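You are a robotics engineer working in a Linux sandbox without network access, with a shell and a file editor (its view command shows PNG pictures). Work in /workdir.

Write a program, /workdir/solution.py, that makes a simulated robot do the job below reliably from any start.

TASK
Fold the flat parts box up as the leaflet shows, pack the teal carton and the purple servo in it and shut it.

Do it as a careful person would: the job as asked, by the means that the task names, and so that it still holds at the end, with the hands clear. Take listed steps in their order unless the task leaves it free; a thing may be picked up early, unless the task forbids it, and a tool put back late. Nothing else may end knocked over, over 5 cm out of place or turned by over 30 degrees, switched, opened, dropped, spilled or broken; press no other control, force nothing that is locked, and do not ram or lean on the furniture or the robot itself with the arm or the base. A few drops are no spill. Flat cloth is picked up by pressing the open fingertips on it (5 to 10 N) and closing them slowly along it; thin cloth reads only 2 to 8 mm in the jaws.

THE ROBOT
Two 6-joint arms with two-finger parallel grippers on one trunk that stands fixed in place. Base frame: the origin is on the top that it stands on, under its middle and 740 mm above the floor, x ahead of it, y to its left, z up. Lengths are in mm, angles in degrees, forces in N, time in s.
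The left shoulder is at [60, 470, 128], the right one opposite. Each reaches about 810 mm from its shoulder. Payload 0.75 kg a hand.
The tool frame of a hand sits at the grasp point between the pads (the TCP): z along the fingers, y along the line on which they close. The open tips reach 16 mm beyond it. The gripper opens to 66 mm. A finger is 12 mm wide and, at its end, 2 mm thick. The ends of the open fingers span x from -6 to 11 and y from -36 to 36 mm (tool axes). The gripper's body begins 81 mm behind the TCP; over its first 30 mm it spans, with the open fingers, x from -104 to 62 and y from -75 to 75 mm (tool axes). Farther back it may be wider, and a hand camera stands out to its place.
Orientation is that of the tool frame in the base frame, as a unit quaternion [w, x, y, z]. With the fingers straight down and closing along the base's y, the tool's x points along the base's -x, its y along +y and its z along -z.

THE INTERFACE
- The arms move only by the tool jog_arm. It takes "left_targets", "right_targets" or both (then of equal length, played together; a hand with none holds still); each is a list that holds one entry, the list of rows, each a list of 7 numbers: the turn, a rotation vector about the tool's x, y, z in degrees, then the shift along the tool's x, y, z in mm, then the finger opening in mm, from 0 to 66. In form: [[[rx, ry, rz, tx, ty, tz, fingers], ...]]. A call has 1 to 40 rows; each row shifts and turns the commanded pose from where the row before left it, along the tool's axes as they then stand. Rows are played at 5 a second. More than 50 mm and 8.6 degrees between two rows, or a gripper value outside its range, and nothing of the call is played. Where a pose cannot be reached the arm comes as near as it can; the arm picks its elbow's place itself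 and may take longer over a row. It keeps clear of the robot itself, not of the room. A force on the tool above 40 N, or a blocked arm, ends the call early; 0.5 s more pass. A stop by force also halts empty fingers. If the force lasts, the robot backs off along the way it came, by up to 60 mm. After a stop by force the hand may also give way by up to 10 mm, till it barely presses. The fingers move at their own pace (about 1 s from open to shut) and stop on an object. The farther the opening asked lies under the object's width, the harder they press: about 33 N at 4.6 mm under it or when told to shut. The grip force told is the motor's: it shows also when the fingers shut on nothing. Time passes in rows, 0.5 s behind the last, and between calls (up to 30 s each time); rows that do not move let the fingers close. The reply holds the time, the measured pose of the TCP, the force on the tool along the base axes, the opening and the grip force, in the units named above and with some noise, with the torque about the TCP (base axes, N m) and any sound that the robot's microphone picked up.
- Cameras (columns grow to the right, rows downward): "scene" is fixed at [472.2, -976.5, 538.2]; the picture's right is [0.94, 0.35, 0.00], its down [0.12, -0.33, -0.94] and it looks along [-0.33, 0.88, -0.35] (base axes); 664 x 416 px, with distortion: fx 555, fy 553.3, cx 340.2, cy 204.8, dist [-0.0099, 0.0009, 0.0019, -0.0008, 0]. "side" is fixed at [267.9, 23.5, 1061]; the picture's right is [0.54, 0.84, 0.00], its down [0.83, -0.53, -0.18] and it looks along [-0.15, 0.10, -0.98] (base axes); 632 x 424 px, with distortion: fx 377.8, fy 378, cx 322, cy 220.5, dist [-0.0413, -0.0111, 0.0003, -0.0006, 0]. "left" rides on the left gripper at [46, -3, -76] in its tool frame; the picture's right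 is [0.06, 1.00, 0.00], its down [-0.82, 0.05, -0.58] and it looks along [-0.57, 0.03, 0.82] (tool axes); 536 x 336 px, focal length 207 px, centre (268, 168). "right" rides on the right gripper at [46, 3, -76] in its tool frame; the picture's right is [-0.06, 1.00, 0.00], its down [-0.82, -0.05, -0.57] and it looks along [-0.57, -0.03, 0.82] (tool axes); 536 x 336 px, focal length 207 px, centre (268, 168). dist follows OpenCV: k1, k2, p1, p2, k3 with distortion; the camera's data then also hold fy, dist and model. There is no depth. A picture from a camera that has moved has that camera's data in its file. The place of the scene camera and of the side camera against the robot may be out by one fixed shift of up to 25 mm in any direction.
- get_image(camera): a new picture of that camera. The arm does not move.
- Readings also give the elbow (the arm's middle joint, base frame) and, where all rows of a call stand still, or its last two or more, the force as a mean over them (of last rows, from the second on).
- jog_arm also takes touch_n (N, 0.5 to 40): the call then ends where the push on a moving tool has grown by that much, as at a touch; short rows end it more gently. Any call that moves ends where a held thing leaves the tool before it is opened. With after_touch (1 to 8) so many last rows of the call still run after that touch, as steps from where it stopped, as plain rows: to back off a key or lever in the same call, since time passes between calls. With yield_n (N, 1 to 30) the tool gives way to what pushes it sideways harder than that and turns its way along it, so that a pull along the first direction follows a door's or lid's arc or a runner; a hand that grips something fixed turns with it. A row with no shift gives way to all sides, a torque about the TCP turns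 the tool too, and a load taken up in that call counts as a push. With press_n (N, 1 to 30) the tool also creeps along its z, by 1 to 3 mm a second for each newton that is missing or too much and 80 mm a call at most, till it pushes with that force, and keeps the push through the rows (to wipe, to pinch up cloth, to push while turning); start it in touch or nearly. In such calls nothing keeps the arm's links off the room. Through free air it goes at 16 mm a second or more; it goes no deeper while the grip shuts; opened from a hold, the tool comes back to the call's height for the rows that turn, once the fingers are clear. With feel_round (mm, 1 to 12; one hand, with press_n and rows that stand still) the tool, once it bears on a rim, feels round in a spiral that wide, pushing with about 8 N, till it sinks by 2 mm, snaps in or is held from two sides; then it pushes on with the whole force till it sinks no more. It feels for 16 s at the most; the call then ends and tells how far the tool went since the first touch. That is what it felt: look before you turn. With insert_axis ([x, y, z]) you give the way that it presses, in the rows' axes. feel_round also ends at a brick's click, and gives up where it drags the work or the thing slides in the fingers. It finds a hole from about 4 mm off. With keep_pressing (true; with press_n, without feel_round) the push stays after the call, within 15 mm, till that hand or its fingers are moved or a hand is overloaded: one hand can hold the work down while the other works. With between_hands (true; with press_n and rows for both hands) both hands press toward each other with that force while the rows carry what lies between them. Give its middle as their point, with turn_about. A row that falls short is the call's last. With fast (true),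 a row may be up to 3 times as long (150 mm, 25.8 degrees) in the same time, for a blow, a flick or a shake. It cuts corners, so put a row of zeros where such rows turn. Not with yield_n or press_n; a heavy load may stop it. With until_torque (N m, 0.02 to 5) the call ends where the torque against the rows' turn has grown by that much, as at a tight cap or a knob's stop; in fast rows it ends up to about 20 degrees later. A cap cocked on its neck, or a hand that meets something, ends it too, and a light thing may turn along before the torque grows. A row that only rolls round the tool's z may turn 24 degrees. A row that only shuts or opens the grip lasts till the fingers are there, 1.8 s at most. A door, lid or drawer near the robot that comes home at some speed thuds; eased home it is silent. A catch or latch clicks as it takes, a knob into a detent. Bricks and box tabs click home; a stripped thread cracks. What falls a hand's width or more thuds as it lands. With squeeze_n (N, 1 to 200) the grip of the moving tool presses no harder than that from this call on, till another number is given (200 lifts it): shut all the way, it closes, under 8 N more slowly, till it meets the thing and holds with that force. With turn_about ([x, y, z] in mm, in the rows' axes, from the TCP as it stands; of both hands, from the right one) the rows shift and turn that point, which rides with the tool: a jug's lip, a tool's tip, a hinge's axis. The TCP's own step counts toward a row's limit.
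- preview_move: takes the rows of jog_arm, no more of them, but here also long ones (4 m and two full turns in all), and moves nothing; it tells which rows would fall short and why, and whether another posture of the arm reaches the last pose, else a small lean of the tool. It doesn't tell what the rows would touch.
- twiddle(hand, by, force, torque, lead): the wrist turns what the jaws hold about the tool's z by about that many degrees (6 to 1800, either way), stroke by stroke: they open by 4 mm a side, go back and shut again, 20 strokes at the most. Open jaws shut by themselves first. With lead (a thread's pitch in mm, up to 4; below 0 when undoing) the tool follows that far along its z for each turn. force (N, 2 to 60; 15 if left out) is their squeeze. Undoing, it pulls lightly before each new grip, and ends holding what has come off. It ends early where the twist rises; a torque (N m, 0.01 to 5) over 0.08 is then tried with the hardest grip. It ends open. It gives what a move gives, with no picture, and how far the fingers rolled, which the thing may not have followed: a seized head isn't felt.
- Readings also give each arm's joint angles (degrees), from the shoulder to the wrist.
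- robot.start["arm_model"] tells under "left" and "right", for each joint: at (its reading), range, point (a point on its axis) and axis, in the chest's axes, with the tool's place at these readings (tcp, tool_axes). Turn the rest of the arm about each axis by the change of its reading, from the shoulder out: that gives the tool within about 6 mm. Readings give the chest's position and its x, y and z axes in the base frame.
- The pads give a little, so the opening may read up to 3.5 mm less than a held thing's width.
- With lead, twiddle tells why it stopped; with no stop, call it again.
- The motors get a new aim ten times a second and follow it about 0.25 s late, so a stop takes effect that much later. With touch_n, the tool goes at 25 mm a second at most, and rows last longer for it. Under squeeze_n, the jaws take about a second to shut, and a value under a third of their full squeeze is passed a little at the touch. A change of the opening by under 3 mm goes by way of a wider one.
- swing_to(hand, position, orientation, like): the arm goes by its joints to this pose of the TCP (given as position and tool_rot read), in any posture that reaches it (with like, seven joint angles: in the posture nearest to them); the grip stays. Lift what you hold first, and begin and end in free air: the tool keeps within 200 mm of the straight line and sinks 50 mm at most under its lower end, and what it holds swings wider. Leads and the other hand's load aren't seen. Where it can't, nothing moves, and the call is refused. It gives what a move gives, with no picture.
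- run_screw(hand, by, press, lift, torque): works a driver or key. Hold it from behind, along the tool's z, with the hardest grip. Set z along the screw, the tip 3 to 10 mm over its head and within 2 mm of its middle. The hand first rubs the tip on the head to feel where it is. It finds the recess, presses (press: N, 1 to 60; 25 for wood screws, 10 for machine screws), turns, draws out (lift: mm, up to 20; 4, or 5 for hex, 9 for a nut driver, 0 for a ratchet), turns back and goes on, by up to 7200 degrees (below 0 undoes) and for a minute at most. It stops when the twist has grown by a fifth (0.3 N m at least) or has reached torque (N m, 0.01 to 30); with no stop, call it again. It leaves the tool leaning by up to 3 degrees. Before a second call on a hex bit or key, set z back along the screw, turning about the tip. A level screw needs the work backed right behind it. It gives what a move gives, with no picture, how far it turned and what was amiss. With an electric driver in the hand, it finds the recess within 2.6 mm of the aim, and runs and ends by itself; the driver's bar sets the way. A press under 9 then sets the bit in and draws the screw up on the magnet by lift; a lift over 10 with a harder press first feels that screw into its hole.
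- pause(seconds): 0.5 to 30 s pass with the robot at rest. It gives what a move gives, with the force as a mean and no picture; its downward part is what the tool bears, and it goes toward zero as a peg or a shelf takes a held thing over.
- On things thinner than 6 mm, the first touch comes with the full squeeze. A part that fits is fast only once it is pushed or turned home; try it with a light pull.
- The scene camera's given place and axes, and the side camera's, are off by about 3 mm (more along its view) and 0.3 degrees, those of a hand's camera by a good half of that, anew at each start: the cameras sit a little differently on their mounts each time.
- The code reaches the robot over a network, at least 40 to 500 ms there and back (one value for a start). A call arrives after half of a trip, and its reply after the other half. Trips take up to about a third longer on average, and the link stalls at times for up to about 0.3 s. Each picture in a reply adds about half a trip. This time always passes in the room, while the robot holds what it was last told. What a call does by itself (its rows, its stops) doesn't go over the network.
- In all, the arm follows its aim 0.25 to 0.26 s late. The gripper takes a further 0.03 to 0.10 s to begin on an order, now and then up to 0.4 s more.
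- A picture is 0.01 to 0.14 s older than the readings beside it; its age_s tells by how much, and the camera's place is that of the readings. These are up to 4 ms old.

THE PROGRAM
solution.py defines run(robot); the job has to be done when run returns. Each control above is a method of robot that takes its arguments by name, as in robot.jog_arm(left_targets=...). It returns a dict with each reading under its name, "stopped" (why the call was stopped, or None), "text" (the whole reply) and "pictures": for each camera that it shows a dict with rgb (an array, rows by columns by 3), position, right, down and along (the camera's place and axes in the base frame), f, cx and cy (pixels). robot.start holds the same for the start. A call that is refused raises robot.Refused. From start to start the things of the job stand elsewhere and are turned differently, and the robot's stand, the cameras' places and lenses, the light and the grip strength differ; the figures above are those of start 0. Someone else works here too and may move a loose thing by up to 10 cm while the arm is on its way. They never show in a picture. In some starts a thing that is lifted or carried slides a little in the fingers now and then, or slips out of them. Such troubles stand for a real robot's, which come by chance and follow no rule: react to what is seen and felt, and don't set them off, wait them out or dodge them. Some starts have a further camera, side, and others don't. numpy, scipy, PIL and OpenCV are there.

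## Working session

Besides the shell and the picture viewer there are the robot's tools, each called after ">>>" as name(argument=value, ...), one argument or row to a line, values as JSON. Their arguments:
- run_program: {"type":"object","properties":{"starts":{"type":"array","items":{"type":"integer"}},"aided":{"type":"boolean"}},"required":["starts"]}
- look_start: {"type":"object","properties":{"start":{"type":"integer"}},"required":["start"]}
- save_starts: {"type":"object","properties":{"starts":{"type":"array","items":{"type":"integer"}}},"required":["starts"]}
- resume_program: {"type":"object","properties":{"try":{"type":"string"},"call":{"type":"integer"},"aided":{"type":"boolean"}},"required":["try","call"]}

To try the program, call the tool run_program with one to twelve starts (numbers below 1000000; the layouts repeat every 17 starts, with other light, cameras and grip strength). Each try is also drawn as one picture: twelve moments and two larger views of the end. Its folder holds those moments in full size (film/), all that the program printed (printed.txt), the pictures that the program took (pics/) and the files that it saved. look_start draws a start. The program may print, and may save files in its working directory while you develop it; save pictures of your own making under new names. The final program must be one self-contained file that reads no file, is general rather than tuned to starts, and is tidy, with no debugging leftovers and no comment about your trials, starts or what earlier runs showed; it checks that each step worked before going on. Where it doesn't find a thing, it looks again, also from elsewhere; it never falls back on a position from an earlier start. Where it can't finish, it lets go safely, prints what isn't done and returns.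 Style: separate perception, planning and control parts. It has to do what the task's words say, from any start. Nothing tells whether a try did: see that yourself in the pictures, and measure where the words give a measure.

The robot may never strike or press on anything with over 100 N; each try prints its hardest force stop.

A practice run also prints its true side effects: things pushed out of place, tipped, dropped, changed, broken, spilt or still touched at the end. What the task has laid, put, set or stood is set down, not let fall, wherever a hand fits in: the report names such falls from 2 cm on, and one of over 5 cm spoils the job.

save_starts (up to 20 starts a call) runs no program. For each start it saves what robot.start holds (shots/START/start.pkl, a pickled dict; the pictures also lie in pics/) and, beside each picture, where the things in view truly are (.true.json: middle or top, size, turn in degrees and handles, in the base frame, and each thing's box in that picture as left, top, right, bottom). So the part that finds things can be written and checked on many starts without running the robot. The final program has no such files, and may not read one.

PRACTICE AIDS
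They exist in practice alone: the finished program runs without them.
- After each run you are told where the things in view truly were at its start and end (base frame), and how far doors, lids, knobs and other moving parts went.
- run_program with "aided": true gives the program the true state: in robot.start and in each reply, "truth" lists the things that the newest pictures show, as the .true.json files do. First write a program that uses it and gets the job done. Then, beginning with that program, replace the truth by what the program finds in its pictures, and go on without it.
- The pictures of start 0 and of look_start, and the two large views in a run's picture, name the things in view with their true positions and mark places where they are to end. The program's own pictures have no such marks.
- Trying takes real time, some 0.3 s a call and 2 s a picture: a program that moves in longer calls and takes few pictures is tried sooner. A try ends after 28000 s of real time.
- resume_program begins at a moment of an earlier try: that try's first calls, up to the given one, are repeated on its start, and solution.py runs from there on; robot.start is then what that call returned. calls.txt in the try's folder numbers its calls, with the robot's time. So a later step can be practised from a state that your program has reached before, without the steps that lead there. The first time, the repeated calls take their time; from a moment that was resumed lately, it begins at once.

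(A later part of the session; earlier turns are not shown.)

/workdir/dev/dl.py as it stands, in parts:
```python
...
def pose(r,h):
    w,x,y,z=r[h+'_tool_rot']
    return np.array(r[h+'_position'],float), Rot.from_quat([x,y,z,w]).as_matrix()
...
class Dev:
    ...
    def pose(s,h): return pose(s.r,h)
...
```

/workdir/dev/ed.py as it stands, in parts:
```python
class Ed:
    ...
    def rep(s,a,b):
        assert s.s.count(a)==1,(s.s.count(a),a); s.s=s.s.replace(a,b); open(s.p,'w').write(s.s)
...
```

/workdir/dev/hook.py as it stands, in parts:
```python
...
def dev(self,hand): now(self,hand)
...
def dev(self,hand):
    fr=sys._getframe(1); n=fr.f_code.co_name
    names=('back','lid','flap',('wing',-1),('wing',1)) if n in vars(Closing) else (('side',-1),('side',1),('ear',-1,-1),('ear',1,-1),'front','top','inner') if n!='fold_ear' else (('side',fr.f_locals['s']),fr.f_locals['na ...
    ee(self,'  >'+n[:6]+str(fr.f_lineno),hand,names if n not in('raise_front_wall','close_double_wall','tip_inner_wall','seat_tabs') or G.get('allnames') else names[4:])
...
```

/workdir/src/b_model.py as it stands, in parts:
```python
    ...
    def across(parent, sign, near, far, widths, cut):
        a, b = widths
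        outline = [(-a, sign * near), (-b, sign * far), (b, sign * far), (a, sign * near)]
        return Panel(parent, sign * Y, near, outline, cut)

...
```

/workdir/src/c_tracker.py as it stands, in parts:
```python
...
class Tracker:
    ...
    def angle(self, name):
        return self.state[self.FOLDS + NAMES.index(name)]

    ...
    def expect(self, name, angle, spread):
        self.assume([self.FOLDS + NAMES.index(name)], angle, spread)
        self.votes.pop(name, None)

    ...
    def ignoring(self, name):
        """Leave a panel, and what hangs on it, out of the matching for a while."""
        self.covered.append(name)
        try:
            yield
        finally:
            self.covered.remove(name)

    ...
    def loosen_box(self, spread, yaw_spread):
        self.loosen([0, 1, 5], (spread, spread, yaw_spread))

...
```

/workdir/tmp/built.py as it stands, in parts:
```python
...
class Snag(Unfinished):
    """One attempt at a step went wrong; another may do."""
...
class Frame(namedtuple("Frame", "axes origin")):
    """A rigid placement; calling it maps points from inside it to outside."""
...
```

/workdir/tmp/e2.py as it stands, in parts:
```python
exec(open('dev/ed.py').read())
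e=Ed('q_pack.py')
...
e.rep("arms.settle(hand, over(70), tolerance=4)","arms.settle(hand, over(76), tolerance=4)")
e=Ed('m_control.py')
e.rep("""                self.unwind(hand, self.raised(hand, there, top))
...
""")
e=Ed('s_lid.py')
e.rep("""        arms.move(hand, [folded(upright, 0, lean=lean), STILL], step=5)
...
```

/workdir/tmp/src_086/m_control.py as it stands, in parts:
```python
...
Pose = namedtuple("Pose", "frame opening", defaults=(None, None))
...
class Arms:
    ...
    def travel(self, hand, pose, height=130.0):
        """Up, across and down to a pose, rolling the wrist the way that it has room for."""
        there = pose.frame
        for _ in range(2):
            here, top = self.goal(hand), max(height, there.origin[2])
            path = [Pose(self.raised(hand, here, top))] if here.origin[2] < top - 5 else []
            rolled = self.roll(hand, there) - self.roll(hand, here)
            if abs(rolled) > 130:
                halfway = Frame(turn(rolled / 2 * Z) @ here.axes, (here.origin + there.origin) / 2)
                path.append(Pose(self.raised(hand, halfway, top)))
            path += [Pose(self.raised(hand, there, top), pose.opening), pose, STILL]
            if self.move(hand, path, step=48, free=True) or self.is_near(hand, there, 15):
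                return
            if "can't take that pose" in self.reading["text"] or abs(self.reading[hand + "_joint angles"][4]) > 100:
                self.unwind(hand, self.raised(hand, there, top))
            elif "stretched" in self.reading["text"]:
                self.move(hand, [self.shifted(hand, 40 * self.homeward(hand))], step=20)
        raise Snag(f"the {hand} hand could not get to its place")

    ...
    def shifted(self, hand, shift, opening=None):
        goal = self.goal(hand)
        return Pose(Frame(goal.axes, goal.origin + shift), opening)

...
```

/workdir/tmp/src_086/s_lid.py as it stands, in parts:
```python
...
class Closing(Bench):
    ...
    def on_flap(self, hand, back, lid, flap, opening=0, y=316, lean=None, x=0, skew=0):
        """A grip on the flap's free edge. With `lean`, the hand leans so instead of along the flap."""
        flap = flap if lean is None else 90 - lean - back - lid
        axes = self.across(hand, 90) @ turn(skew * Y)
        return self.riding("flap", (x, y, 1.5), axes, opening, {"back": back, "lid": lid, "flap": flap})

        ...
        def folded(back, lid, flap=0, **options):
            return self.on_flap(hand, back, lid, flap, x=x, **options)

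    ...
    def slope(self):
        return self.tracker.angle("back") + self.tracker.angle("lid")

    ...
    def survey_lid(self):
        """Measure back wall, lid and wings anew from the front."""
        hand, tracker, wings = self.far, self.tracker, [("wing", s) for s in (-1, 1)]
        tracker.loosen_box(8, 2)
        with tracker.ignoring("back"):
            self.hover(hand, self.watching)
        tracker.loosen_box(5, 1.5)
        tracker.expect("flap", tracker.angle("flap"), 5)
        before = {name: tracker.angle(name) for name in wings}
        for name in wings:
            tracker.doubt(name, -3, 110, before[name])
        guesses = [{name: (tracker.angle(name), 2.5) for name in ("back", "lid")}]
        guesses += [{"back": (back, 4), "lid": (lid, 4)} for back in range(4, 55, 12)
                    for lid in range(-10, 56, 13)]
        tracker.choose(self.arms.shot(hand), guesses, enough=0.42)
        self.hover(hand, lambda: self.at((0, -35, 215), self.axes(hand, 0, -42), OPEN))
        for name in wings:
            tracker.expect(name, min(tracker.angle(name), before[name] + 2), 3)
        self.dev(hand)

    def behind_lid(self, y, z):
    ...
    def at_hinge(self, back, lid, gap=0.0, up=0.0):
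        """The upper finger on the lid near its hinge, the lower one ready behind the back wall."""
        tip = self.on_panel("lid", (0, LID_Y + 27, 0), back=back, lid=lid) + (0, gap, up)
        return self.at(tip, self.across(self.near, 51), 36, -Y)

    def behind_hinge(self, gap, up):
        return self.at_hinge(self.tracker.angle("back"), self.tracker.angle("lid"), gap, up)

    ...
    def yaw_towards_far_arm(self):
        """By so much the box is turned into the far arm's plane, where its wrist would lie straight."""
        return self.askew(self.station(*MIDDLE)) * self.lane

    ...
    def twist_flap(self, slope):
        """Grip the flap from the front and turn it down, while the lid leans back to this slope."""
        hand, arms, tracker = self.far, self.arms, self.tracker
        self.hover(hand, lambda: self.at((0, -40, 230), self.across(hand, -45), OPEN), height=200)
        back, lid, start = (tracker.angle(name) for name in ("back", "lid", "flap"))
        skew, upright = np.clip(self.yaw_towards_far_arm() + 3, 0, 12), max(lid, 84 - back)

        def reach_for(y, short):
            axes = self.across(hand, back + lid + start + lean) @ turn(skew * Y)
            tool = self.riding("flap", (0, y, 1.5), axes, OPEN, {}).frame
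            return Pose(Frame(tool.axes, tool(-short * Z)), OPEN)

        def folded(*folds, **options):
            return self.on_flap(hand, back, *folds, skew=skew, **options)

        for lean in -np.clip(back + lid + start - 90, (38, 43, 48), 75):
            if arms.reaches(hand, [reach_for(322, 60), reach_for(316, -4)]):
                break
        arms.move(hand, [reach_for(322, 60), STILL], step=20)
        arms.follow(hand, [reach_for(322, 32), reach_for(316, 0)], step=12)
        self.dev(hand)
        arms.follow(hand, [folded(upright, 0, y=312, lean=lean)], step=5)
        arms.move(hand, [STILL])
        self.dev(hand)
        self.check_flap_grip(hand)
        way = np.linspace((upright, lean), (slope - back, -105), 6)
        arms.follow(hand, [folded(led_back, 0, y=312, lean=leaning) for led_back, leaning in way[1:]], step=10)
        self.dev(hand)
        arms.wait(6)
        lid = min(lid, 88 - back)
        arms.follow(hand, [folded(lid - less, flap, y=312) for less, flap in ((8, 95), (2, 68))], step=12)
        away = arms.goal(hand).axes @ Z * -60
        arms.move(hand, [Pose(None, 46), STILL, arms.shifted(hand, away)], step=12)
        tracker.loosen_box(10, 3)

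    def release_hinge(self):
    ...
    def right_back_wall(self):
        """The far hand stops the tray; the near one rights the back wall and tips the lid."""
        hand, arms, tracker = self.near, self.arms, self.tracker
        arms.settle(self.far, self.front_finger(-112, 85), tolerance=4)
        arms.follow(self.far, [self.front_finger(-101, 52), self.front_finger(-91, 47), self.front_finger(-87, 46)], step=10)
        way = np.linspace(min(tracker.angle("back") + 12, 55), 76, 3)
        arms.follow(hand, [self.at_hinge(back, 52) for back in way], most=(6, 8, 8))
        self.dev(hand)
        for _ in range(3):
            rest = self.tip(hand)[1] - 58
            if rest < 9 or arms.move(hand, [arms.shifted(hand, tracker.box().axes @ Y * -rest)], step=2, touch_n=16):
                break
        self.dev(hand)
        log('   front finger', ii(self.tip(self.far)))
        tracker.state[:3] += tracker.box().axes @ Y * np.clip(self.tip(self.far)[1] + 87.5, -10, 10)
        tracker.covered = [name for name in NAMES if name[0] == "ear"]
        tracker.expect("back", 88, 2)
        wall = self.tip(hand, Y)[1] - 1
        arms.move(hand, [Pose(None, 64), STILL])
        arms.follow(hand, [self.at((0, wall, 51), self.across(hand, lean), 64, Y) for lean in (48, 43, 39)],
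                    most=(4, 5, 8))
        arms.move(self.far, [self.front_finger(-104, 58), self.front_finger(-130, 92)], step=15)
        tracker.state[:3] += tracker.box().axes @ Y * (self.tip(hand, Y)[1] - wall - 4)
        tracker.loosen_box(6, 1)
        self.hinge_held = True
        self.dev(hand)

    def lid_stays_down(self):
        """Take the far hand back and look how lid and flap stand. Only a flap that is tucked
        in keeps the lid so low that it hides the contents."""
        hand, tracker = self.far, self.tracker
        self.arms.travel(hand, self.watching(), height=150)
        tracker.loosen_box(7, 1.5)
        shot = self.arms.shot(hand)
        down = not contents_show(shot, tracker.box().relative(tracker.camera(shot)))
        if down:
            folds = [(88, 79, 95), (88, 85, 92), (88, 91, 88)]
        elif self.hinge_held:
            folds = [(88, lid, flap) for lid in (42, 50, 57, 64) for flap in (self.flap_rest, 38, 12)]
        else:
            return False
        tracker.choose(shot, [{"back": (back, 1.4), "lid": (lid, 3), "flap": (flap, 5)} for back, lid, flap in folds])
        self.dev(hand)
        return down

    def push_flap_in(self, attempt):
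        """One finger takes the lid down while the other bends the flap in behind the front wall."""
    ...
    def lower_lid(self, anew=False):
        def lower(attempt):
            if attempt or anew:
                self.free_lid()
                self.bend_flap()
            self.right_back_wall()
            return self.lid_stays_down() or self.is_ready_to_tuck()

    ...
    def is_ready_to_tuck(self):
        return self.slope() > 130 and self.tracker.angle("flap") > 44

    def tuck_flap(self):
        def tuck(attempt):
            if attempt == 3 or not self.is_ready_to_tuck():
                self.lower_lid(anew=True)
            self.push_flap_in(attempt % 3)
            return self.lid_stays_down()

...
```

```bash
cd /workdir && cat > tmp/e1.py <<'E'
exec(open('dev/ed.py').read())
e=Ed('s_lid.py')
e.rep('''        guesses += [{"back": (back, 4), "lid": (lid, 4)} for back in range(4, 55, 12)
                    for lid in range(-10, 56, 13)]
''','''        guesses += [{"back": (back, 4), "lid": (lid, 4)} for back in range(4, 90, 12)
                    for lid in (range(-10, 56, 13) if back < 55 else range(42, 70, 13))]
''')
e.rep('''        tracker.loosen_box(8, 2)
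        with tracker.ignoring("back"):''','''        tracker.loosen_box(14, 3)
        with tracker.ignoring("back"):''')
e.rep('''            tracker.expect(name, min(tracker.angle(name), before[name] + 2), 3)
        self.dev(hand)
''','''            hidden = self.slope() > 120
            tracker.expect(name, before[name] if hidden else min(tracker.angle(name), before[name] + 2), 3)
        self.dev(hand)
        if self.slope() < -5:
            raise Snag("the lid is not to be seen")
''')
e.rep("return self.at(tip, self.across(self.near, 51), 36, -Y)","return self.at(tip, self.across(self.near, 51), 43, -Y)")
e.rep('''self.at_hinge(self.tracker.angle("back"), self.tracker.angle("lid"), gap, up)''','''self.at_hinge(min(self.tracker.angle("back"), 54), self.tracker.angle("lid"), gap, up)''')
e.rep('''        skew, upright = np.clip(self.yaw_towards_far_arm() + 3, 0, 12), max(lid, 84 - back)
''','''        skew, upright = np.clip(self.yaw_towards_far_arm() + 3, 0, 12), max(lid, 84 - back)
        pointing, back = back + lid + start, min(back, 54)
''')
e.rep("self.across(hand, back + lid + start + lean)","self.across(hand, pointing + lean)")
e.rep("-np.clip(back + lid + start - 90,","-np.clip(pointing - 90,")
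e.rep('''        def folded(*folds, **options):
            return self.on_flap(hand, back, *folds, skew=skew, **options)
''','''        def folded(*folds, **options):
            """A little high, so that the hand does not push the back wall down."""
            tool = self.on_flap(hand, back, *folds, skew=skew, **options).frame
            return Pose(Frame(tool.axes, tool.origin + 7 * Z), 0)
''')
e.rep('''arms.shifted(hand, away)], step=12)
        tracker.loosen_box(10, 3)''','''arms.shifted(hand, away)], step=12)
        tracker.state[:3] -= tracker.box().axes @ Y * 15
        tracker.loosen_box(16, 3)''')
e.rep("rest = self.tip(hand)[1] - 58","rest = self.tip(hand, Y)[1] - 69")
e.rep("self.at((0, wall, 51)","self.at((0, wall, 48)")
e.rep('''    def lid_stays_down(self):''','''    def lid_stays_down(self, flaps=()):''')
e.rep("for lid in (42, 50, 57, 64) for flap in (self.flap_rest, 38, 12)]","for lid in (42, 50, 57, 64) for flap in (self.flap_rest, *flaps)]")
e.rep("return self.lid_stays_down() or self.is_ready_to_tuck()","return not self.lid_stays_down() and self.is_ready_to_tuck()")
e.rep('''            self.push_flap_in(attempt % 3)
            return self.lid_stays_down()''','''            self.push_flap_in(attempt % 3)
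            return self.lid_stays_down(flaps=[36])''')
e=Ed('m_control.py')
e.rep('''        there = pose.frame
        for _ in range(2):
''','''        there = pose.frame
        if there(Z * TIP)[2] < 22:
            raise Snag(f"the {hand} hand would hit the table")
        for _ in range(2):
''')
E
python3 tmp/e1.py; python3 -c "exec(open('dev/hook.py').read())"; rm -f log.txt; dev/K 086_start120 fold_sides 30 | cut -c1-110; grep -c picked runs/086*/log.txt; grep "picked" runs/086*/log.txt | awk '{printf "%s ", $NF}'
```

```text
# 086_start120
 !29 stopped in row 2 (right hand): the force on the tool passed 
 !33 stopped in row 2 (right hand): the force on the tool passed 
 !58 stopped in row 5 (right hand): the force on the tool passed 
 fo03 front=0 top=0 inner=0 (-45 -31 37) F(-5 11 34) g24/0 L18) T(132 -206 2 169 0)
 !123 stopped in row 6 (right hand): the force on the tool passed 
 !141 stopped in row 5 (right hand): the force on the tool passed 
 !159 stopped in row 4 (right hand): the force on the tool passed 
 fo03 front=0 top=0 inner=-0 (37 -32 27) F(4 5 13) g25/0 L16) T(156 -204 2 180 0)
 fo50 (-49 37 17) F(3 7 2) g36/0 L-0) T(163 -190 2 177 0)
 fo50 (51 35 17) F(1 7 0) g36/0 L-0) T(164 -191 2 177 0)
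 !264 stopped in row 4 (right hand): the force on the tool passed 
 !270 stopped in row 4 (right hand): the force on the tool passed 
 fo50 (-52 -28 18) F(6 -21 0) g36/0 L-22) T(168 -205 2 175 0)
 fo50 (93 -114 9) F(-0 21 -3) g65/0 L-22) T(168 -204 2 175 0)
 fo50 (56 -32 15) F(3 -13 2) g36/0 L-21) T(177 -212 2 170 0)
 gr02 front=0 top=0 inner=-0 (96 30 22) F(1 -3 6) g2/33 L10) T(172 -209 2 169 0)
 ra37 front=27 top=11 inner=10 (-0 -133 63) F(2 -13 0) g66/1 L-26) T(165 -198 2 179 0)
 ra39 front=91 top=12 inner=9 (3 -41 100) F(3 -21 -1) g66/2 L-26) T(165 -198 2 179 0)
 ti09 front=90 top=64 inner=11 (-1 -66 63) F(2 -15 3) g57/0 L-21) T(164 -129 2 179 0)
 ti11 front=89 top=97 inner=45 (1 -72 29) F(1 -8 2) g39/2 L-9) T(164 -128 2 180 0)
 cl35 front=89 top=97 inner=55 (1 -72 19) F(2 -13 3) g38/1 L-1) T(164 -127 2 180 0)
 pi22 front=90 top=81 inner=85 (0 -73 18) F(-1 5 3) g19/28 L0) T(164 -128 2 179 0)
 pi26 front=90 top=70 inner=106 (-0 -76 18) F(1 -12 5) g11/29 L-4) T(164 -128 2 179 0)
 pi26 front=90 top=70 inner=109 (-0 -77 18) F(-3 15 7) g11/33 L-9) T(164 -128 2 179 0)
 pi26 front=90 top=81 inner=99 (-0 -78 18) F(1 -19 1) g9/33 L3) T(164 -128 3 179 1)
 cl40 front=90 top=81 inner=99 (-0 -78 18) F(0 -0 4) g9/7 L3) T(164 -128 2 179 1)
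 C51l (159 -126 180) T(164 -127 179) front=90/90 top=81/80 inner=98/100
 fe01 b0 (0 -78 27) F(-0 -1 6) g9/33 L-0) T(163 -134 2 179 0)
 ro31 b80 l0 (-3 89 164) F(-0 -1 8) g9/33 L84) T(162 -107 82 -180 80)
runs/086_start109/log.txt:2
runs/086_start112/log.txt:2
runs/086_start113/log.txt:2
runs/086_start114/log.txt:3
runs/086_start117/log.txt:3
runs/086_start118/log.txt:5
runs/086_start119/log.txt:2
runs/086_start120/log.txt:2
28 25 26 30 28 29 30 22 30 26 23 27 22 28 12 12 28 28 27 28 30 
```

>>> run_program(
  starts=[121,122,123,124,125,126,128,130],
  aided=true,
)

```text
start 121: the program ran to its end; ended at 971 s after 552 calls; force stops 0; side effects: none; picture: runs/087_start121/film.png
truly, at the start (base frame, mm): flat parts box middle [117.0, -204.0, 2.0], turned 173.0 degrees; teal carton middle [10.0, 172.0, 8.0], turned -75.0 degrees; flat parts box inside top [117.0, -206.0, 3.0], turned 173.0 degrees; purple servo middle [141.0, 80.0, 10.0], turned -123.0 degrees; red t-shirt middle [337.0, 247.0, 40.0]; white basket middle [325.0, 265.0, 30.0], turned -90.0 degrees; flat parts box left back ear middle [224.0, -325.0, 2.0], turned to 0.0 degrees (shut 90.0, open 0.0); box leaflet middle [462.0, -192.0, 133.0], turned -83.0 degrees; flat parts box left side middle [237.0, -218.0, 2.0], turned to 0.0 degrees (shut 90.0, open 0.0); flat parts box left lid wing middle [200.0, -435.0, 2.0], turned to 0.0 degrees (shut 90.0, open 0.0); flat parts box back wall middle [104.0, -314.0, 2.0], turned to -0.0 degrees (shut 90.0, open 0.0); flat parts box lid middle [92.0, -419.0, 2.0], turned to 0.0 degrees (shut 90.0, open 0.0); flat parts box left front ear middle [249.0, -111.0, 2.0], turned to -0.0 degrees (shut 90.0, open 0.0); flat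 parts box lid flap middle [80.0, -519.0, 2.0], turned to 0.0 degrees (shut 90.0, open 0.0); flat parts box front wall middle [130.0, -94.0, 2.0], turned to -0.0 degrees (shut 90.0, open 0.0); flat parts box right back ear middle [-15.0, -297.0, 2.0], turned to 0.0 degrees (shut 90.0, open 0.0)
truly, at the end (base frame, mm): flat parts box middle [159.0, 18.0, 2.0], turned 178.0 degrees; teal carton middle [131.0, 31.0, 11.0], turned -4.0 degrees; flat parts box inside top [159.0, 16.0, 3.0], turned 178.0 degrees; purple servo middle [205.0, 25.0, 13.0], turned -2.0 degrees; flat parts box wall top middle [162.0, 96.0, 60.0], turned to 83.2 degrees (shut 90.0, open 0.0); flat parts box front wall middle [162.0, 100.0, 31.0], turned to 89.6 degrees (shut 90.0, open 0.0); flat parts box inner wall middle [162.0, 93.0, 32.0], turned to 96.0 degrees (shut 90.0, open 0.0); flat parts box lid flap middle [162.0, 88.0, 30.0], turned to 86.1 degrees (shut 90.0, open 0.0); flat parts box left front ear middle [224.0, 94.0, 30.0], turned to 89.6 degrees (shut 90.0, open 0.0); flat parts box right front ear middle [101.0, 99.0, 30.0], turned to 89.6 degrees (shut 90.0, open 0.0); flat parts box lid middle [159.0, 11.0, 57.0], turned to 93.7 degrees (shut 90.0, open 0.0); flat parts box left lid wing middle [242.0, 10.0, 35.0], turned to 100.7 degrees (shut 90.0, open 0.0); flat parts box left side middle [250.0, 14.0, 31.0], turned to 91.3 degrees (shut 90.0, open 0.0); flat parts box right lid wing middle [76.0, 17.0, 35.0], turned to 100.8 degrees (shut 90.0, open 0.0); flat parts box right side middle [68.0, 22.0, 31.0], turned to 91.2 degrees (shut 90.0, open 0.0); flat parts box back wall middle [156.0, -65.0, 31.0], turned to 88.0 degrees (shut 90.0, open 0.0)
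truly, parts that move: flat parts box left back ear turns from 90 (shut) to 0 (open) degrees: 0 at the start, -76.9 to 159.2 on the way, 89.5 at the end; flat parts box left side turns from 90 (shut) to 0 (open) degrees: 0 at the start, 0 to 160.6 on the way, 91.3 at the end; flat parts box left lid wing turns from 90 (shut) to 0 (open) degrees: 0 at the start, -0.8 to 172 on the way, 100.7 at the end; flat parts box back wall turns from 90 (shut) to 0 (open) degrees: -0 at the start, -3.5 to 91.6 on the way, 88 at the end; flat parts box lid turns from 90 (shut) to 0 (open) degrees: 0 at the start, -1 to 98.5 on the way, 93.7 at the end; flat parts box left front ear turns from 90 (shut) to 0 (open) degrees: -0 at the start, -77 to 155.2 on the way, 89.6 at the end; flat parts box lid flap turns from 90 (shut) to 0 (open) degrees: 0 at the start, -29 to 113.4 on the way, 86.1 at the end; flat parts box front wall turns from 90 (shut) to 0 (open) degrees: -0 at the start, -0 to 90.5 on the way, 89.6 at the end

start 122: the program ran to its end; ended at 1115 s after 606 calls; force stops 4, the hardest at 49 N; side effects: none; picture: runs/087_start122/film.png
truly, at the start (base frame, mm): flat parts box middle [133.0, -195.0, 2.0], turned 160.0 degrees; teal carton middle [143.0, 92.0, 8.0], turned -37.0 degrees; flat parts box inside top [132.0, -196.0, 3.0], turned 160.0 degrees; purple servo middle [19.0, 197.0, 10.0], turned 6.0 degrees; flat parts box left back ear middle [209.0, -337.0, 2.0], turned to 0.0 degrees (shut 90.0, open 0.0); box leaflet middle [416.0, -168.0, 133.0], turned -95.0 degrees; flat parts box left lid wing middle [160.0, -438.0, 2.0], turned to 0.0 degrees (shut 90.0, open 0.0); flat parts box left side middle [246.0, -236.0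, 2.0], turned to 0.0 degrees (shut 90.0, open 0.0); red t-shirt middle [337.0, 197.0, 40.0]; white basket middle [325.0, 215.0, 30.0], turned -90.0 degrees; flat parts box back wall middle [95.0, -299.0, 2.0], turned to -0.0 degrees (shut 90.0, open 0.0); flat parts box lid middle [59.0, -398.0, 2.0], turned to 0.0 degrees (shut 90.0, open 0.0); flat parts box left front ear middle [283.0, -135.0, 2.0], turned to -0.0 degrees (shut 90.0, open 0.0); folded blue t-shirt middle [320.0, -728.0, 31.0], turned -89.0 degrees; folded blue t-shirt middle [328.0, -723.0, 10.0], turned -91.0 degrees; flat parts box front wall middle [171.0, -90.0, 2.0], turned to -0.0 degrees (shut 90.0, open 0.0)
truly, at the end (base frame, mm): flat parts box middle [162.0, -25.0, 2.0], turned 179.0 degrees; teal carton middle [65.0, 363.0, 8.0], turned -84.0 degrees; flat parts box inside top [162.0, -27.0, 3.0], turned 179.0 degrees; purple servo middle [19.0, 197.0, 10.0], turned 6.0 degrees; flat parts box lid flap middle [159.0, -175.0, 215.0], turned to -2.1 degrees (shut 90.0, open 0.0); flat parts box lid middle [159.0, -161.0, 115.0], turned to 42.3 degrees (shut 90.0, open 0.0); flat parts box left lid wing middle [246.0, -141.0, 121.0], turned to 92.2 degrees (shut 90.0, open 0.0); flat parts box right lid wing middle [74.0, -138.0, 121.0], turned to 94.8 degrees (shut 90.0, open 0.0); flat parts box back wall middle [160.0, -129.0, 20.0], turned to 40.0 degrees (shut 90.0, open 0.0); flat parts box left back ear middle [222.0, -104.0, 30.0], turned to 89.9 degrees (shut 90.0, open 0.0); flat parts box right back ear middle [98.0, -102.0, 31.0], turned to 90.0 degrees (shut 90.0, open 0.0); box leaflet middle [416.0, -168.0, 133.0], turned -95.0 degrees; white basket middle [325.0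, 215.0, 30.0], turned -90.0 degrees; flat parts box left side middle [253.0, -27.0, 31.0], turned to 91.2 degrees (shut 90.0, open 0.0); flat parts box right side middle [70.0, -23.0, 31.0], turned to 89.8 degrees (shut 90.0, open 0.0); flat parts box right front ear middle [101.0, 55.0, 31.0], turned to 89.6 degrees (shut 90.0, open 0.0)
truly, parts that move: flat parts box left back ear turns from 90 (shut) to 0 (open) degrees: 0 at the start, -78.3 to 160.9 on the way, 89.9 at the end; flat parts box left lid wing turns from 90 (shut) to 0 (open) degrees: 0 at the start, 0 to 163.1 on the way, 92.2 at the end; flat parts box left side turns from 90 (shut) to 0 (open) degrees: 0 at the start, 0 to 161 on the way, 91.2 at the end; flat parts box back wall turns from 90 (shut) to 0 (open) degrees: -0 at the start, -3.7 to 90.4 on the way, 40 at the end; flat parts box lid turns from 90 (shut) to 0 (open) degrees: 0 at the start, -0.9 to 89.1 on the way, 42.3 at the end; flat parts box left front ear turns from 90 (shut) to 0 (open) degrees: -0 at the start, -78.3 to 153.7 on the way, 89.6 at the end; flat parts box front wall turns from 90 (shut) to 0 (open) degrees: -0 at the start, -0 to 90.5 on the way, 89.6 at the end; flat parts box right side turns from 90 (shut) to 0 (open) degrees: -0 at the start, -0 to 152.1 on the way, 89.8 at the end

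start 123: the program ran to its end; ended at 803 s after 488 calls; force stops 1, the hardest at 44 N; side effects: none; picture: runs/087_start123/film.png
truly, at the start (base frame, mm): flat parts box middle [182.0, -202.0, 2.0], turned -176.0 degrees; teal carton middle [59.0, 181.0, 8.0], turned -84.0 degrees; flat parts box inside top [182.0, -204.0, 3.0], turned -176.0 degrees; purple servo middle [137.0, 244.0, 10.0], turned -82.0 degrees; box leaflet middle [470.0, -198.0, 133.0], turned -81.0 degrees; red t-shirt middle [337.0, 247.0, 40.0]; flat parts box left front ear middle [294.0, -85.0, 2.0], turned to -0.0 degrees (shut 90.0, open 0.0); flat parts box left back ear middle [311.0, -300.0, 2.0], turned to 0.0 degrees (shut 90.0, open 0.0); white basket middle [325.0, 265.0, 30.0], turned -90.0 degrees; flat parts box left side middle [303.0, -193.0, 2.0], turned to 0.0 degrees (shut 90.0, open 0.0); flat parts box inner wall middle [169.0, -27.0, 2.0], turned to -0.0 degrees (shut 90.0, open 0.0); flat parts box wall top middle [172.0, -59.0, 2.0], turned to -0.0 degrees (shut 90.0, open 0.0); flat parts box left lid wing middle [308.0, -413.0, 2.0], turned to 0.0 degrees (shut 90.0, open 0.0); flat parts box front wall middle [174.0, -91.0, 2.0], turned to -0.0 degrees (shut 90.0, open 0.0); flat parts box back wall middle [191.0, -312.0, 2.0], turned to -0.0 degrees (shut 90.0, open 0.0); flat parts box lid middle [199.0, -417.0, 2.0], turned to 0.0 degrees (shut 90.0, open 0.0)
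truly, at the end (base frame, mm): flat parts box middle [173.0, -7.0, 2.0], turned 180.0 degrees; teal carton middle [144.0, 7.0, 11.0], turned -1.0 degrees; flat parts box inside top [173.0, -8.0, 3.0], turned 180.0 degrees; purple servo middle [222.0, 2.0, 13.0], turned -2.0 degrees; flat parts box wall top middle [173.0, 72.0, 60.0], turned to 81.3 degrees (shut 90.0, open 0.0); flat parts box lid flap middle [173.0, 63.0, 42.0], turned to 89.6 degrees (shut 90.0, open 0.0); flat parts box front wall middle [173.0, 75.0, 31.0], turned to 89.6 degrees (shut 90.0, open 0.0); flat parts box inner wall middle [173.0, 68.0, 32.0], turned to 97.9 degrees (shut 90.0, open 0.0); flat parts box left front ear middle [235.0, 71.0, 30.0], turned to 89.6 degrees (shut 90.0, open 0.0); flat parts box right front ear middle [111.0, 72.0, 31.0], turned to 89.6 degrees (shut 90.0, open 0.0); flat parts box lid middle [173.0, -14.0, 63.0], turned to 89.9 degrees (shut 90.0, open 0.0); flat parts box back wall middle [172.0, -90.0, 31.0], turned to 87.7 degrees (shut 90.0, open 0.0); flat parts box right back ear middle [110.0, -85.0, 31.0], turned to 89.5 degrees (shut 90.0, open 0.0); flat parts box left lid wing middle [259.0, -10.0, 41.0], turned to 91.9 degrees (shut 90.0, open 0.0); flat parts box right lid wing middle [87.0, -9.0, 41.0], turned to 93.5 degrees (shut 90.0, open 0.0); flat parts box left back ear middle [234.0, -86.0, 30.0], turned to 89.5 degrees (shut 90.0, open 0.0)
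truly, parts that move: flat parts box left front ear turns from 90 (shut) to 0 (open) degrees: -0 at the start, -78.6 to 155.7 on the way, 89.6 at the end; flat parts box left back ear turns from 90 (shut) to 0 (open) degrees: 0 at the start, -78.6 to 159.9 on the way, 89.5 at the end; flat parts box left side turns from 90 (shut) to 0 (open) degrees: 0 at the start, 0 to 161.1 on the way, 91.2 at the end; flat parts box inner wall turns from 90 (shut) to 0 (open) degrees: -0 at the start, -0 to 108.9 on the way, 97.9 at the end; flat parts box wall top turns from 90 (shut) to 0 (open) degrees: -0 at the start, -0 to 97.1 on the way, 81.3 at the end; flat parts box left lid wing turns from 90 (shut) to 0 (open) degrees: 0 at the start, 0 to 161.8 on the way, 91.9 at the end; flat parts box front wall turns from 90 (shut) to 0 (open) degrees: -0 at the start, -0.1 to 90.5 on the way, 89.6 at the end; flat parts box back wall turns from 90 (shut) to 0 (open) degrees: -0 at the start, -2.9 to 90.4 on the way, 87.7 at the end

start 124: the program ran to its end; ended at 815 s after 527 calls; force stops 2, the hardest at 44 N; side effects: none; picture: runs/087_start124/film.png
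truly, at the start (base frame, mm): flat parts box middle [15.0, 208.0, 2.0], turned 12.0 degrees; teal carton middle [134.0, -162.0, 8.0], turned 127.0 degrees; flat parts box inside top [15.0, 209.0, 3.0], turned 12.0 degrees; purple servo middle [20.0, -163.0, 10.0], turned 43.0 degrees; flat parts box right back ear middle [110.0, 338.0, 2.0], turned to 0.0 degrees (shut 90.0, open 0.0); flat parts box right side middle [133.0, 233.0, 2.0], turned to -0.0 degrees (shut 90.0, open 0.0); flat parts box right front ear middle [155.0, 128.0, 2.0], turned to -0.0 degrees (shut 90.0, open 0.0); flat parts box back wall middle [-8.0, 316.0, 2.0], turned to -0.0 degrees (shut 90.0, open 0.0)
truly, at the end (base frame, mm): flat parts box middle [158.0, 14.0, 2.0], turned 4.0 degrees; teal carton middle [127.0, -6.0, 11.0], turned 4.0 degrees; flat parts box inside top [158.0, 16.0, 3.0], turned 4.0 degrees; purple servo middle [210.0, -3.0, 13.0], turned 13.0 degrees; flat parts box wall top middle [164.0, -64.0, 60.0], turned to 81.0 degrees (shut 90.0, open 0.0); flat parts box front wall middle [164.0, -67.0, 31.0], turned to 89.6 degrees (shut 90.0, open 0.0); flat parts box lid flap middle [163.0, -56.0, 34.0], turned to 87.4 degrees (shut 90.0, open 0.0); flat parts box inner wall middle [163.0, -60.0, 32.0], turned to 98.2 degrees (shut 90.0, open 0.0); flat parts box left front ear middle [102.0, -68.0, 31.0], turned to 89.6 degrees (shut 90.0, open 0.0); flat parts box right front ear middle [226.0, -59.0, 31.0], turned to 89.6 degrees (shut 90.0, open 0.0); flat parts box lid middle [157.0, 22.0, 59.0], turned to 92.4 degrees (shut 90.0, open 0.0); flat parts box back wall middle [151.0, 97.0, 31.0], turned to 87.9 degrees (shut 90.0, open 0.0); flat parts box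 left back ear middle [90.0, 88.0, 31.0], turned to 89.5 degrees (shut 90.0, open 0.0); flat parts box right back ear middle [214.0, 97.0, 31.0], turned to 89.5 degrees (shut 90.0, open 0.0); flat parts box left lid wing middle [72.0, 12.0, 37.0], turned to 92.8 degrees (shut 90.0, open 0.0); flat parts box left side middle [66.0, 7.0, 31.0], turned to 89.5 degrees (shut 90.0, open 0.0)
truly, parts that move: flat parts box right back ear turns from 90 (shut) to 0 (open) degrees: 0 at the start, -58.9 to 153.8 on the way, 89.5 at the end; flat parts box right side turns from 90 (shut) to 0 (open) degrees: -0 at the start, -0 to 155 on the way, 89.9 at the end; flat parts box right front ear turns from 90 (shut) to 0 (open) degrees: -0 at the start, -58.9 to 155.9 on the way, 89.6 at the end; flat parts box back wall turns from 90 (shut) to 0 (open) degrees: -0 at the start, -3.8 to 90.5 on the way, 87.9 at the end; flat parts box front wall turns from 90 (shut) to 0 (open) degrees: -0 at the start, -0 to 90.5 on the way, 89.6 at the end; flat parts box wall top turns from 90 (shut) to 0 (open) degrees: -0 at the start, -0 to 97.2 on the way, 81 at the end; flat parts box inner wall turns from 90 (shut) to 0 (open) degrees: -0 at the start, -0 to 108.5 on the way, 98.2 at the end; flat parts box left side turns from 90 (shut) to 0 (open) degrees: 0 at the start, 0 to 157.9 on the way, 89.5 at the end

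start 125: the program ran to its end; ended at 855 s after 573 calls; force stops 4, the hardest at 47 N; side effects: none; picture: runs/087_start125/film.png
truly, at the start (base frame, mm): flat parts box middle [23.0, 208.0, 2.0], turned -26.0 degrees; teal carton middle [152.0, -66.0, 8.0], turned 69.0 degrees; flat parts box inside top [23.0, 210.0, 3.0], turned -26.0 degrees; purple servo middle [41.0, -166.0, 10.0], turned -139.0 degrees; flat parts box right front ear middle [85.0, 59.0, 2.0], turned to -0.0 degrees (shut 90.0, open 0.0); flat parts box lid flap middle [159.0, 494.0, 2.0], turned to 0.0 degrees (shut 90.0, open 0.0); flat parts box right side middle [131.0, 156.0, 2.0], turned to -0.0 degrees (shut 90.0, open 0.0); flat parts box right lid wing middle [216.0, 359.0, 2.0], turned to 0.0 degrees (shut 90.0, open 0.0); flat parts box lid middle [116.0, 403.0, 2.0], turned to 0.0 degrees (shut 90.0, open 0.0); flat parts box right back ear middle [178.0, 253.0, 2.0], turned to 0.0 degrees (shut 90.0, open 0.0); flat parts box front wall middle [-25.0, 108.0, 2.0], turned to -0.0 degrees (shut 90.0, open 0.0); flat parts box wall top middle [-39.0, 79.0, 2.0], turned to -0.0 degrees (shut 90.0, open 0.0); flat parts box back wall middle [70.0, 308.0, 2.0], turned to -0.0 degrees (shut 90.0, open 0.0); flat parts box inner wall middle [-53.0, 50.0, 2.0], turned to -0.0 degrees (shut 90.0, open 0.0)
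truly, at the end (base frame, mm): flat parts box middle [169.0, -13.0, 2.0], turned 2.0 degrees; teal carton middle [136.0, -28.0, 11.0], turned 1.0 degrees; purple servo middle [213.0, -28.0, 13.0], turned 180.0 degrees; flat parts box wall top middle [172.0, -91.0, 60.0], turned to 81.4 degrees (shut 90.0, open 0.0); flat parts box lid flap middle [171.0, -83.0, 43.0], turned to 90.0 degrees (shut 90.0, open 0.0); flat parts box front wall middle [172.0, -95.0, 31.0], turned to 89.6 degrees (shut 90.0, open 0.0); flat parts box inner wall middle [172.0, -88.0, 32.0], turned to 97.8 degrees (shut 90.0, open 0.0); flat parts box left front ear middle [109.0, -93.0, 31.0], turned to 89.6 degrees (shut 90.0, open 0.0); flat parts box right front ear middle [233.0, -89.0, 30.0], turned to 89.6 degrees (shut 90.0, open 0.0); flat parts box lid middle [169.0, -5.0, 63.0], turned to 89.4 degrees (shut 90.0, open 0.0); flat parts box back wall middle [167.0, 70.0, 31.0], turned to 87.7 degrees (shut 90.0, open 0.0); flat parts box left back ear middle [105.0, 64.0, 31.0], turned to 89.5 degrees (shut 90.0, open 0.0); flat parts box right back ear middle [228.0, 67.0, 30.0], turned to 89.5 degrees (shut 90.0, open 0.0); flat parts box right lid wing middle [253.0, -8.0, 41.0], turned to 97.3 degrees (shut 90.0, open 0.0); flat parts box left side middle [78.0, -16.0, 31.0], turned to 89.4 degrees (shut 90.0, open 0.0); flat parts box right side middle [260.0, -10.0, 31.0], turned to 91.2 degrees (shut 90.0, open 0.0)
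truly, parts that move: flat parts box right front ear turns from 90 (shut) to 0 (open) degrees: -0 at the start, -77.5 to 148.3 on the way, 89.6 at the end; flat parts box lid flap turns from 90 (shut) to 0 (open) degrees: 0 at the start, -25.9 to 122.5 on the way, 90 at the end; flat parts box right side turns from 90 (shut) to 0 (open) degrees: -0 at the start, -0 to 160.8 on the way, 91.2 at the end; flat parts box right lid wing turns from 90 (shut) to 0 (open) degrees: 0 at the start, -1.4 to 165.9 on the way, 97.3 at the end; flat parts box lid turns from 90 (shut) to 0 (open) degrees: 0 at the start, -0.9 to 99.1 on the way, 89.4 at the end; flat parts box right back ear turns from 90 (shut) to 0 (open) degrees: 0 at the start, -77.4 to 159.4 on the way, 89.5 at the end; flat parts box front wall turns from 90 (shut) to 0 (open) degrees: -0 at the start, -0 to 90.6 on the way, 89.6 at the end; flat parts box wall top turns from 90 (shut) to 0 (open) degrees: -0 at the start, -0 to 97.4 on the way, 81.4 at the end

start 126: the program ran to its end; ended at 924 s after 631 calls; force stops 4, the hardest at 45 N; side effects: none; picture: runs/087_start126/film.png
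truly, at the start (base frame, mm): flat parts box middle [85.0, -232.0, 2.0], turned 166.0 degrees; teal carton middle [14.0, 109.0, 8.0], turned -81.0 degrees; flat parts box inside top [85.0, -234.0, 3.0], turned 166.0 degrees; purple servo middle [157.0, 245.0, 10.0], turned -11.0 degrees; box leaflet middle [411.0, -149.0, 133.0], turned -88.0 degrees; flat parts box left front ear middle [229.0, -158.0, 2.0], turned to -0.0 degrees (shut 90.0, open 0.0); flat parts box inner wall middle [129.0, -63.0, 2.0], turned to -0.0 degrees (shut 90.0, open 0.0); flat parts box wall top middle [121.0, -94.0, 2.0], turned to -0.0 degrees (shut 90.0, open 0.0); flat parts box front wall middle [113.0, -125.0, 2.0], turned to -0.0 degrees (shut 90.0, open 0.0); red t-shirt middle [337.0, 247.0, 40.0]; white basket middle [325.0, 265.0, 30.0], turned -90.0 degrees; flat parts box left side middle [202.0, -263.0, 2.0], turned to -0.0 degrees (shut 90.0, open 0.0); flat parts box left back ear middle [175.0, -367.0, 2.0], turned to 0.0 degrees (shut 90.0, open 0.0); flat parts box right front ear middle [-4.0, -98.0, 2.0], turned to -0.0 degrees (shut 90.0, open 0.0); flat parts box left lid wing middle [136.0, -473.0, 2.0], turned to 0.0 degrees (shut 90.0, open 0.0); flat parts box back wall middle [58.0, -340.0, 2.0], turned to -0.0 degrees (shut 90.0, open 0.0)
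truly, at the end (base frame, mm): flat parts box middle [186.0, 10.0, 2.0], turned 176.0 degrees; teal carton middle [150.0, 21.0, 11.0], turned -5.0 degrees; flat parts box inside top [186.0, 8.0, 3.0], turned 176.0 degrees; purple servo middle [229.0, 17.0, 13.0], turned 0.0 degrees; flat parts box wall top middle [191.0, 88.0, 60.0], turned to 81.9 degrees (shut 90.0, open 0.0); flat parts box lid flap middle [191.0, 80.0, 36.0], turned to 87.9 degrees (shut 90.0, open 0.0); flat parts box front wall middle [191.0, 92.0, 31.0], turned to 89.6 degrees (shut 90.0, open 0.0); flat parts box inner wall middle [191.0, 84.0, 32.0], turned to 97.3 degrees (shut 90.0, open 0.0); flat parts box right front ear middle [129.0, 92.0, 31.0], turned to 89.6 degrees (shut 90.0, open 0.0); flat parts box left front ear middle [253.0, 84.0, 30.0], turned to 89.6 degrees (shut 90.0, open 0.0); flat parts box lid middle [185.0, 3.0, 60.0], turned to 91.8 degrees (shut 90.0, open 0.0); flat parts box back wall middle [180.0, -73.0, 31.0], turned to 87.8 degrees (shut 90.0, open 0.0); flat parts box left back ear middle [242.0, -73.0, 30.0], turned to 89.5 degrees (shut 90.0, open 0.0); flat parts box right back ear middle [118.0, -64.0, 31.0], turned to 89.5 degrees (shut 90.0, open 0.0); flat parts box right lid wing middle [100.0, 12.0, 38.0], turned to 93.4 degrees (shut 90.0, open 0.0); flat parts box right side middle [94.0, 16.0, 31.0], turned to 89.5 degrees (shut 90.0, open 0.0)
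truly, parts that move: flat parts box left front ear turns from 90 (shut) to 0 (open) degrees: -0 at the start, -78.9 to 152.7 on the way, 89.6 at the end; flat parts box inner wall turns from 90 (shut) to 0 (open) degrees: -0 at the start, -0 to 110.2 on the way, 97.3 at the end; flat parts box wall top turns from 90 (shut) to 0 (open) degrees: -0 at the start, -0 to 98.2 on the way, 81.9 at the end; flat parts box front wall turns from 90 (shut) to 0 (open) degrees: -0 at the start, -0 to 90.5 on the way, 89.6 at the end; flat parts box left side turns from 90 (shut) to 0 (open) degrees: -0 at the start, -0 to 161.9 on the way, 91.1 at the end; flat parts box left back ear turns from 90 (shut) to 0 (open) degrees: 0 at the start, -78.8 to 163 on the way, 89.5 at the end; flat parts box right front ear turns from 90 (shut) to 0 (open) degrees: -0 at the start, -42.4 to 155.7 on the way, 89.6 at the end; flat parts box left lid wing turns from 90 (shut) to 0 (open) degrees: 0 at the start, 0 to 160.6 on the way, 93.4 at the end

start 128: the program ran to its end; ended at 1100 s after 578 calls; force stops 1, the hardest at 40 N; side effects: none; picture: runs/087_start128/film.png
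truly, at the start (base frame, mm): flat parts box middle [96.0, -182.0, 2.0], turned 155.0 degrees; teal carton middle [53.0, 169.0, 8.0], turned -158.0 degrees; flat parts box inside top [95.0, -184.0, 3.0], turned 155.0 degrees; purple servo middle [104.0, 89.0, 10.0], turned 180.0 degrees; box leaflet middle [445.0, -191.0, 133.0], turned -86.0 degrees; white basket middle [325.0, 215.0, 30.0], turned -90.0 degrees; red t-shirt middle [337.0, 197.0, 40.0]; flat parts box left back ear middle [159.0, -331.0, 2.0], turned to 0.0 degrees (shut 90.0, open 0.0); flat parts box left side middle [205.0, -234.0, 2.0], turned to -0.0 degrees (shut 90.0, open 0.0); flat parts box left lid wing middle [101.0, -428.0, 2.0], turned to 0.0 degrees (shut 90.0, open 0.0); flat parts box left front ear middle [251.0, -137.0, 2.0], turned to -0.0 degrees (shut 90.0, open 0.0); flat parts box back wall middle [48.0, -283.0, 2.0], turned to -0.0 degrees (shut 90.0, open 0.0)
truly, at the end (base frame, mm): flat parts box middle [167.0, -11.0, 2.0], turned -177.0 degrees; teal carton middle [138.0, -3.0, 11.0], turned 4.0 degrees; flat parts box inside top [167.0, -13.0, 3.0], turned -177.0 degrees; purple servo middle [211.0, -2.0, 13.0], turned -174.0 degrees; flat parts box wall top middle [162.0, 67.0, 60.0], turned to 81.8 degrees (shut 90.0, open 0.0); flat parts box lid flap middle [163.0, 59.0, 34.0], turned to 87.3 degrees (shut 90.0, open 0.0); flat parts box front wall middle [162.0, 70.0, 31.0], turned to 89.6 degrees (shut 90.0, open 0.0); flat parts box inner wall middle [163.0, 63.0, 32.0], turned to 97.5 degrees (shut 90.0, open 0.0); flat parts box right front ear middle [100.0, 63.0, 31.0], turned to 89.6 degrees (shut 90.0, open 0.0); flat parts box left front ear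 middle [224.0, 71.0, 30.0], turned to 89.6 degrees (shut 90.0, open 0.0); flat parts box lid middle [167.0, -18.0, 59.0], turned to 92.5 degrees (shut 90.0, open 0.0); flat parts box right lid wing middle [83.0, -20.0, 37.0], turned to 97.0 degrees (shut 90.0, open 0.0); flat parts box right side middle [76.0, -17.0, 31.0], turned to 89.7 degrees (shut 90.0, open 0.0); flat parts box left lid wing middle [252.0, -10.0, 37.0], turned to 94.9 degrees (shut 90.0, open 0.0); flat parts box left side middle [258.0, -6.0, 31.0], turned to 91.2 degrees (shut 90.0, open 0.0); flat parts box back wall middle [172.0, -94.0, 31.0], turned to 87.9 degrees (shut 90.0, open 0.0)
truly, parts that move: flat parts box left back ear turns from 90 (shut) to 0 (open) degrees: 0 at the start, -78.8 to 162.3 on the way, 89.5 at the end; flat parts box left side turns from 90 (shut) to 0 (open) degrees: -0 at the start, -0 to 161.3 on the way, 91.2 at the end; flat parts box left lid wing turns from 90 (shut) to 0 (open) degrees: 0 at the start, 0 to 167.3 on the way, 94.9 at the end; flat parts box left front ear turns from 90 (shut) to 0 (open) degrees: -0 at the start, -78.8 to 152.5 on the way, 89.6 at the end; flat parts box back wall turns from 90 (shut) to 0 (open) degrees: -0 at the start, -3.2 to 90.4 on the way, 87.9 at the end; flat parts box front wall turns from 90 (shut) to 0 (open) degrees: -0 at the start, -0 to 90.7 on the way, 89.6 at the end; flat parts box right side turns from 90 (shut) to 0 (open) degrees: -0 at the start, -0 to 148.1 on the way, 89.7 at the end; flat parts box lid turns from 90 (shut) to 0 (open) degrees: -0 at the start, -1 to 96.5 on the way, 92.5 at the end

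start 130: the program ran to its end; ended at 938 s after 632 calls; force stops 3, the hardest at 46 N; side effects: none; picture: runs/087_start130/film.png
truly, at the start (base frame, mm): flat parts box middle [43.0, -183.0, 2.0], turned 154.0 degrees; teal carton middle [48.0, 259.0, 8.0], turned -149.0 degrees; flat parts box inside top [42.0, -184.0, 3.0], turned 154.0 degrees; purple servo middle [77.0, 79.0, 10.0], turned 63.0 degrees; box leaflet middle [411.0, -232.0, 133.0], turned -102.0 degrees; flat parts box left side middle [151.0, -236.0, 2.0], turned to -0.0 degrees (shut 90.0, open 0.0); flat parts box left back ear middle [104.0, -332.0, 2.0], turned to 0.0 degrees (shut 90.0, open 0.0); flat parts box left front ear middle [199.0, -139.0, 2.0], turned to -0.0 degrees (shut 90.0, open 0.0); red t-shirt middle [287.0, 197.0, 40.0]; white basket middle [275.0, 215.0, 30.0], turned -90.0 degrees; flat parts box left lid wing middle [44.0, -428.0, 2.0], turned to 0.0 degrees (shut 90.0, open 0.0); flat parts box back wall middle [-6.0, -282.0, 2.0], turned to -0.0 degrees (shut 90.0, open 0.0); flat parts box front wall middle [92.0, -83.0, 2.0], turned to -0.0 degrees (shut 90.0, open 0.0)
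truly, at the end (base frame, mm): flat parts box middle [190.0, 3.0, 2.0], turned -179.0 degrees; teal carton middle [160.0, 12.0, 11.0], turned 1.0 degrees; flat parts box inside top [190.0, 1.0, 3.0], turned -179.0 degrees; purple servo middle [232.0, 13.0, 13.0], turned -174.0 degrees; flat parts box wall top middle [189.0, 82.0, 60.0], turned to 83.4 degrees (shut 90.0, open 0.0); flat parts box lid flap middle [190.0, 74.0, 38.0], turned to 89.4 degrees (shut 90.0, open 0.0); flat parts box front wall middle [189.0, 85.0, 31.0], turned to 89.6 degrees (shut 90.0, open 0.0); flat parts box inner wall middle [189.0, 78.0, 32.0], turned to 95.8 degrees (shut 90.0, open 0.0); flat parts box right front ear middle [127.0, 81.0, 31.0], turned to 89.6 degrees (shut 90.0, open 0.0); flat parts box left front ear middle [251.0, 82.0, 30.0], turned to 89.6 degrees (shut 90.0, open 0.0); red t-shirt middle [288.0, 214.0, 39.0]; flat parts box lid middle [190.0, -3.0, 61.0], turned to 90.4 degrees (shut 90.0, open 0.0); white basket middle [276.0, 233.0, 30.0], turned -89.0 degrees; flat parts box back wall middle [191.0, -79.0, 31.0], turned to 88.6 degrees (shut 90.0, open 0.0); flat parts box left back ear middle [253.0, -73.0, 30.0], turned to 92.3 degrees (shut 90.0, open 0.0); flat parts box right lid wing middle [103.0, 0.0, 38.0], turned to 88.1 degrees (shut 90.0, open 0.0)
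truly, parts that move: flat parts box left side turns from 90 (shut) to 0 (open) degrees: -0 at the start, -0 to 161.5 on the way, 91.1 at the end; flat parts box left back ear turns from 90 (shut) to 0 (open) degrees: 0 at the start, -78.8 to 167.3 on the way, 92.3 at the end; flat parts box left front ear turns from 90 (shut) to 0 (open) degrees: -0 at the start, -78.9 to 152.9 on the way, 89.6 at the end; flat parts box left lid wing turns from 90 (shut) to 0 (open) degrees: 0 at the start, 0 to 165.4 on the way, 95.4 at the end; flat parts box back wall turns from 90 (shut) to 0 (open) degrees: -0 at the start, -2.9 to 90.6 on the way, 88.6 at the end; flat parts box front wall turns from 90 (shut) to 0 (open) degrees: -0 at the start, -0 to 90.5 on the way, 89.6 at the end; flat parts box wall top turns from 90 (shut) to 0 (open) degrees: -0 at the start, -0 to 96.8 on the way, 83.4 at the end; flat parts box inner wall turns from 90 (shut) to 0 (open) degrees: -0 at the start, -0 to 109.7 on the way, 95.8 at the end
```

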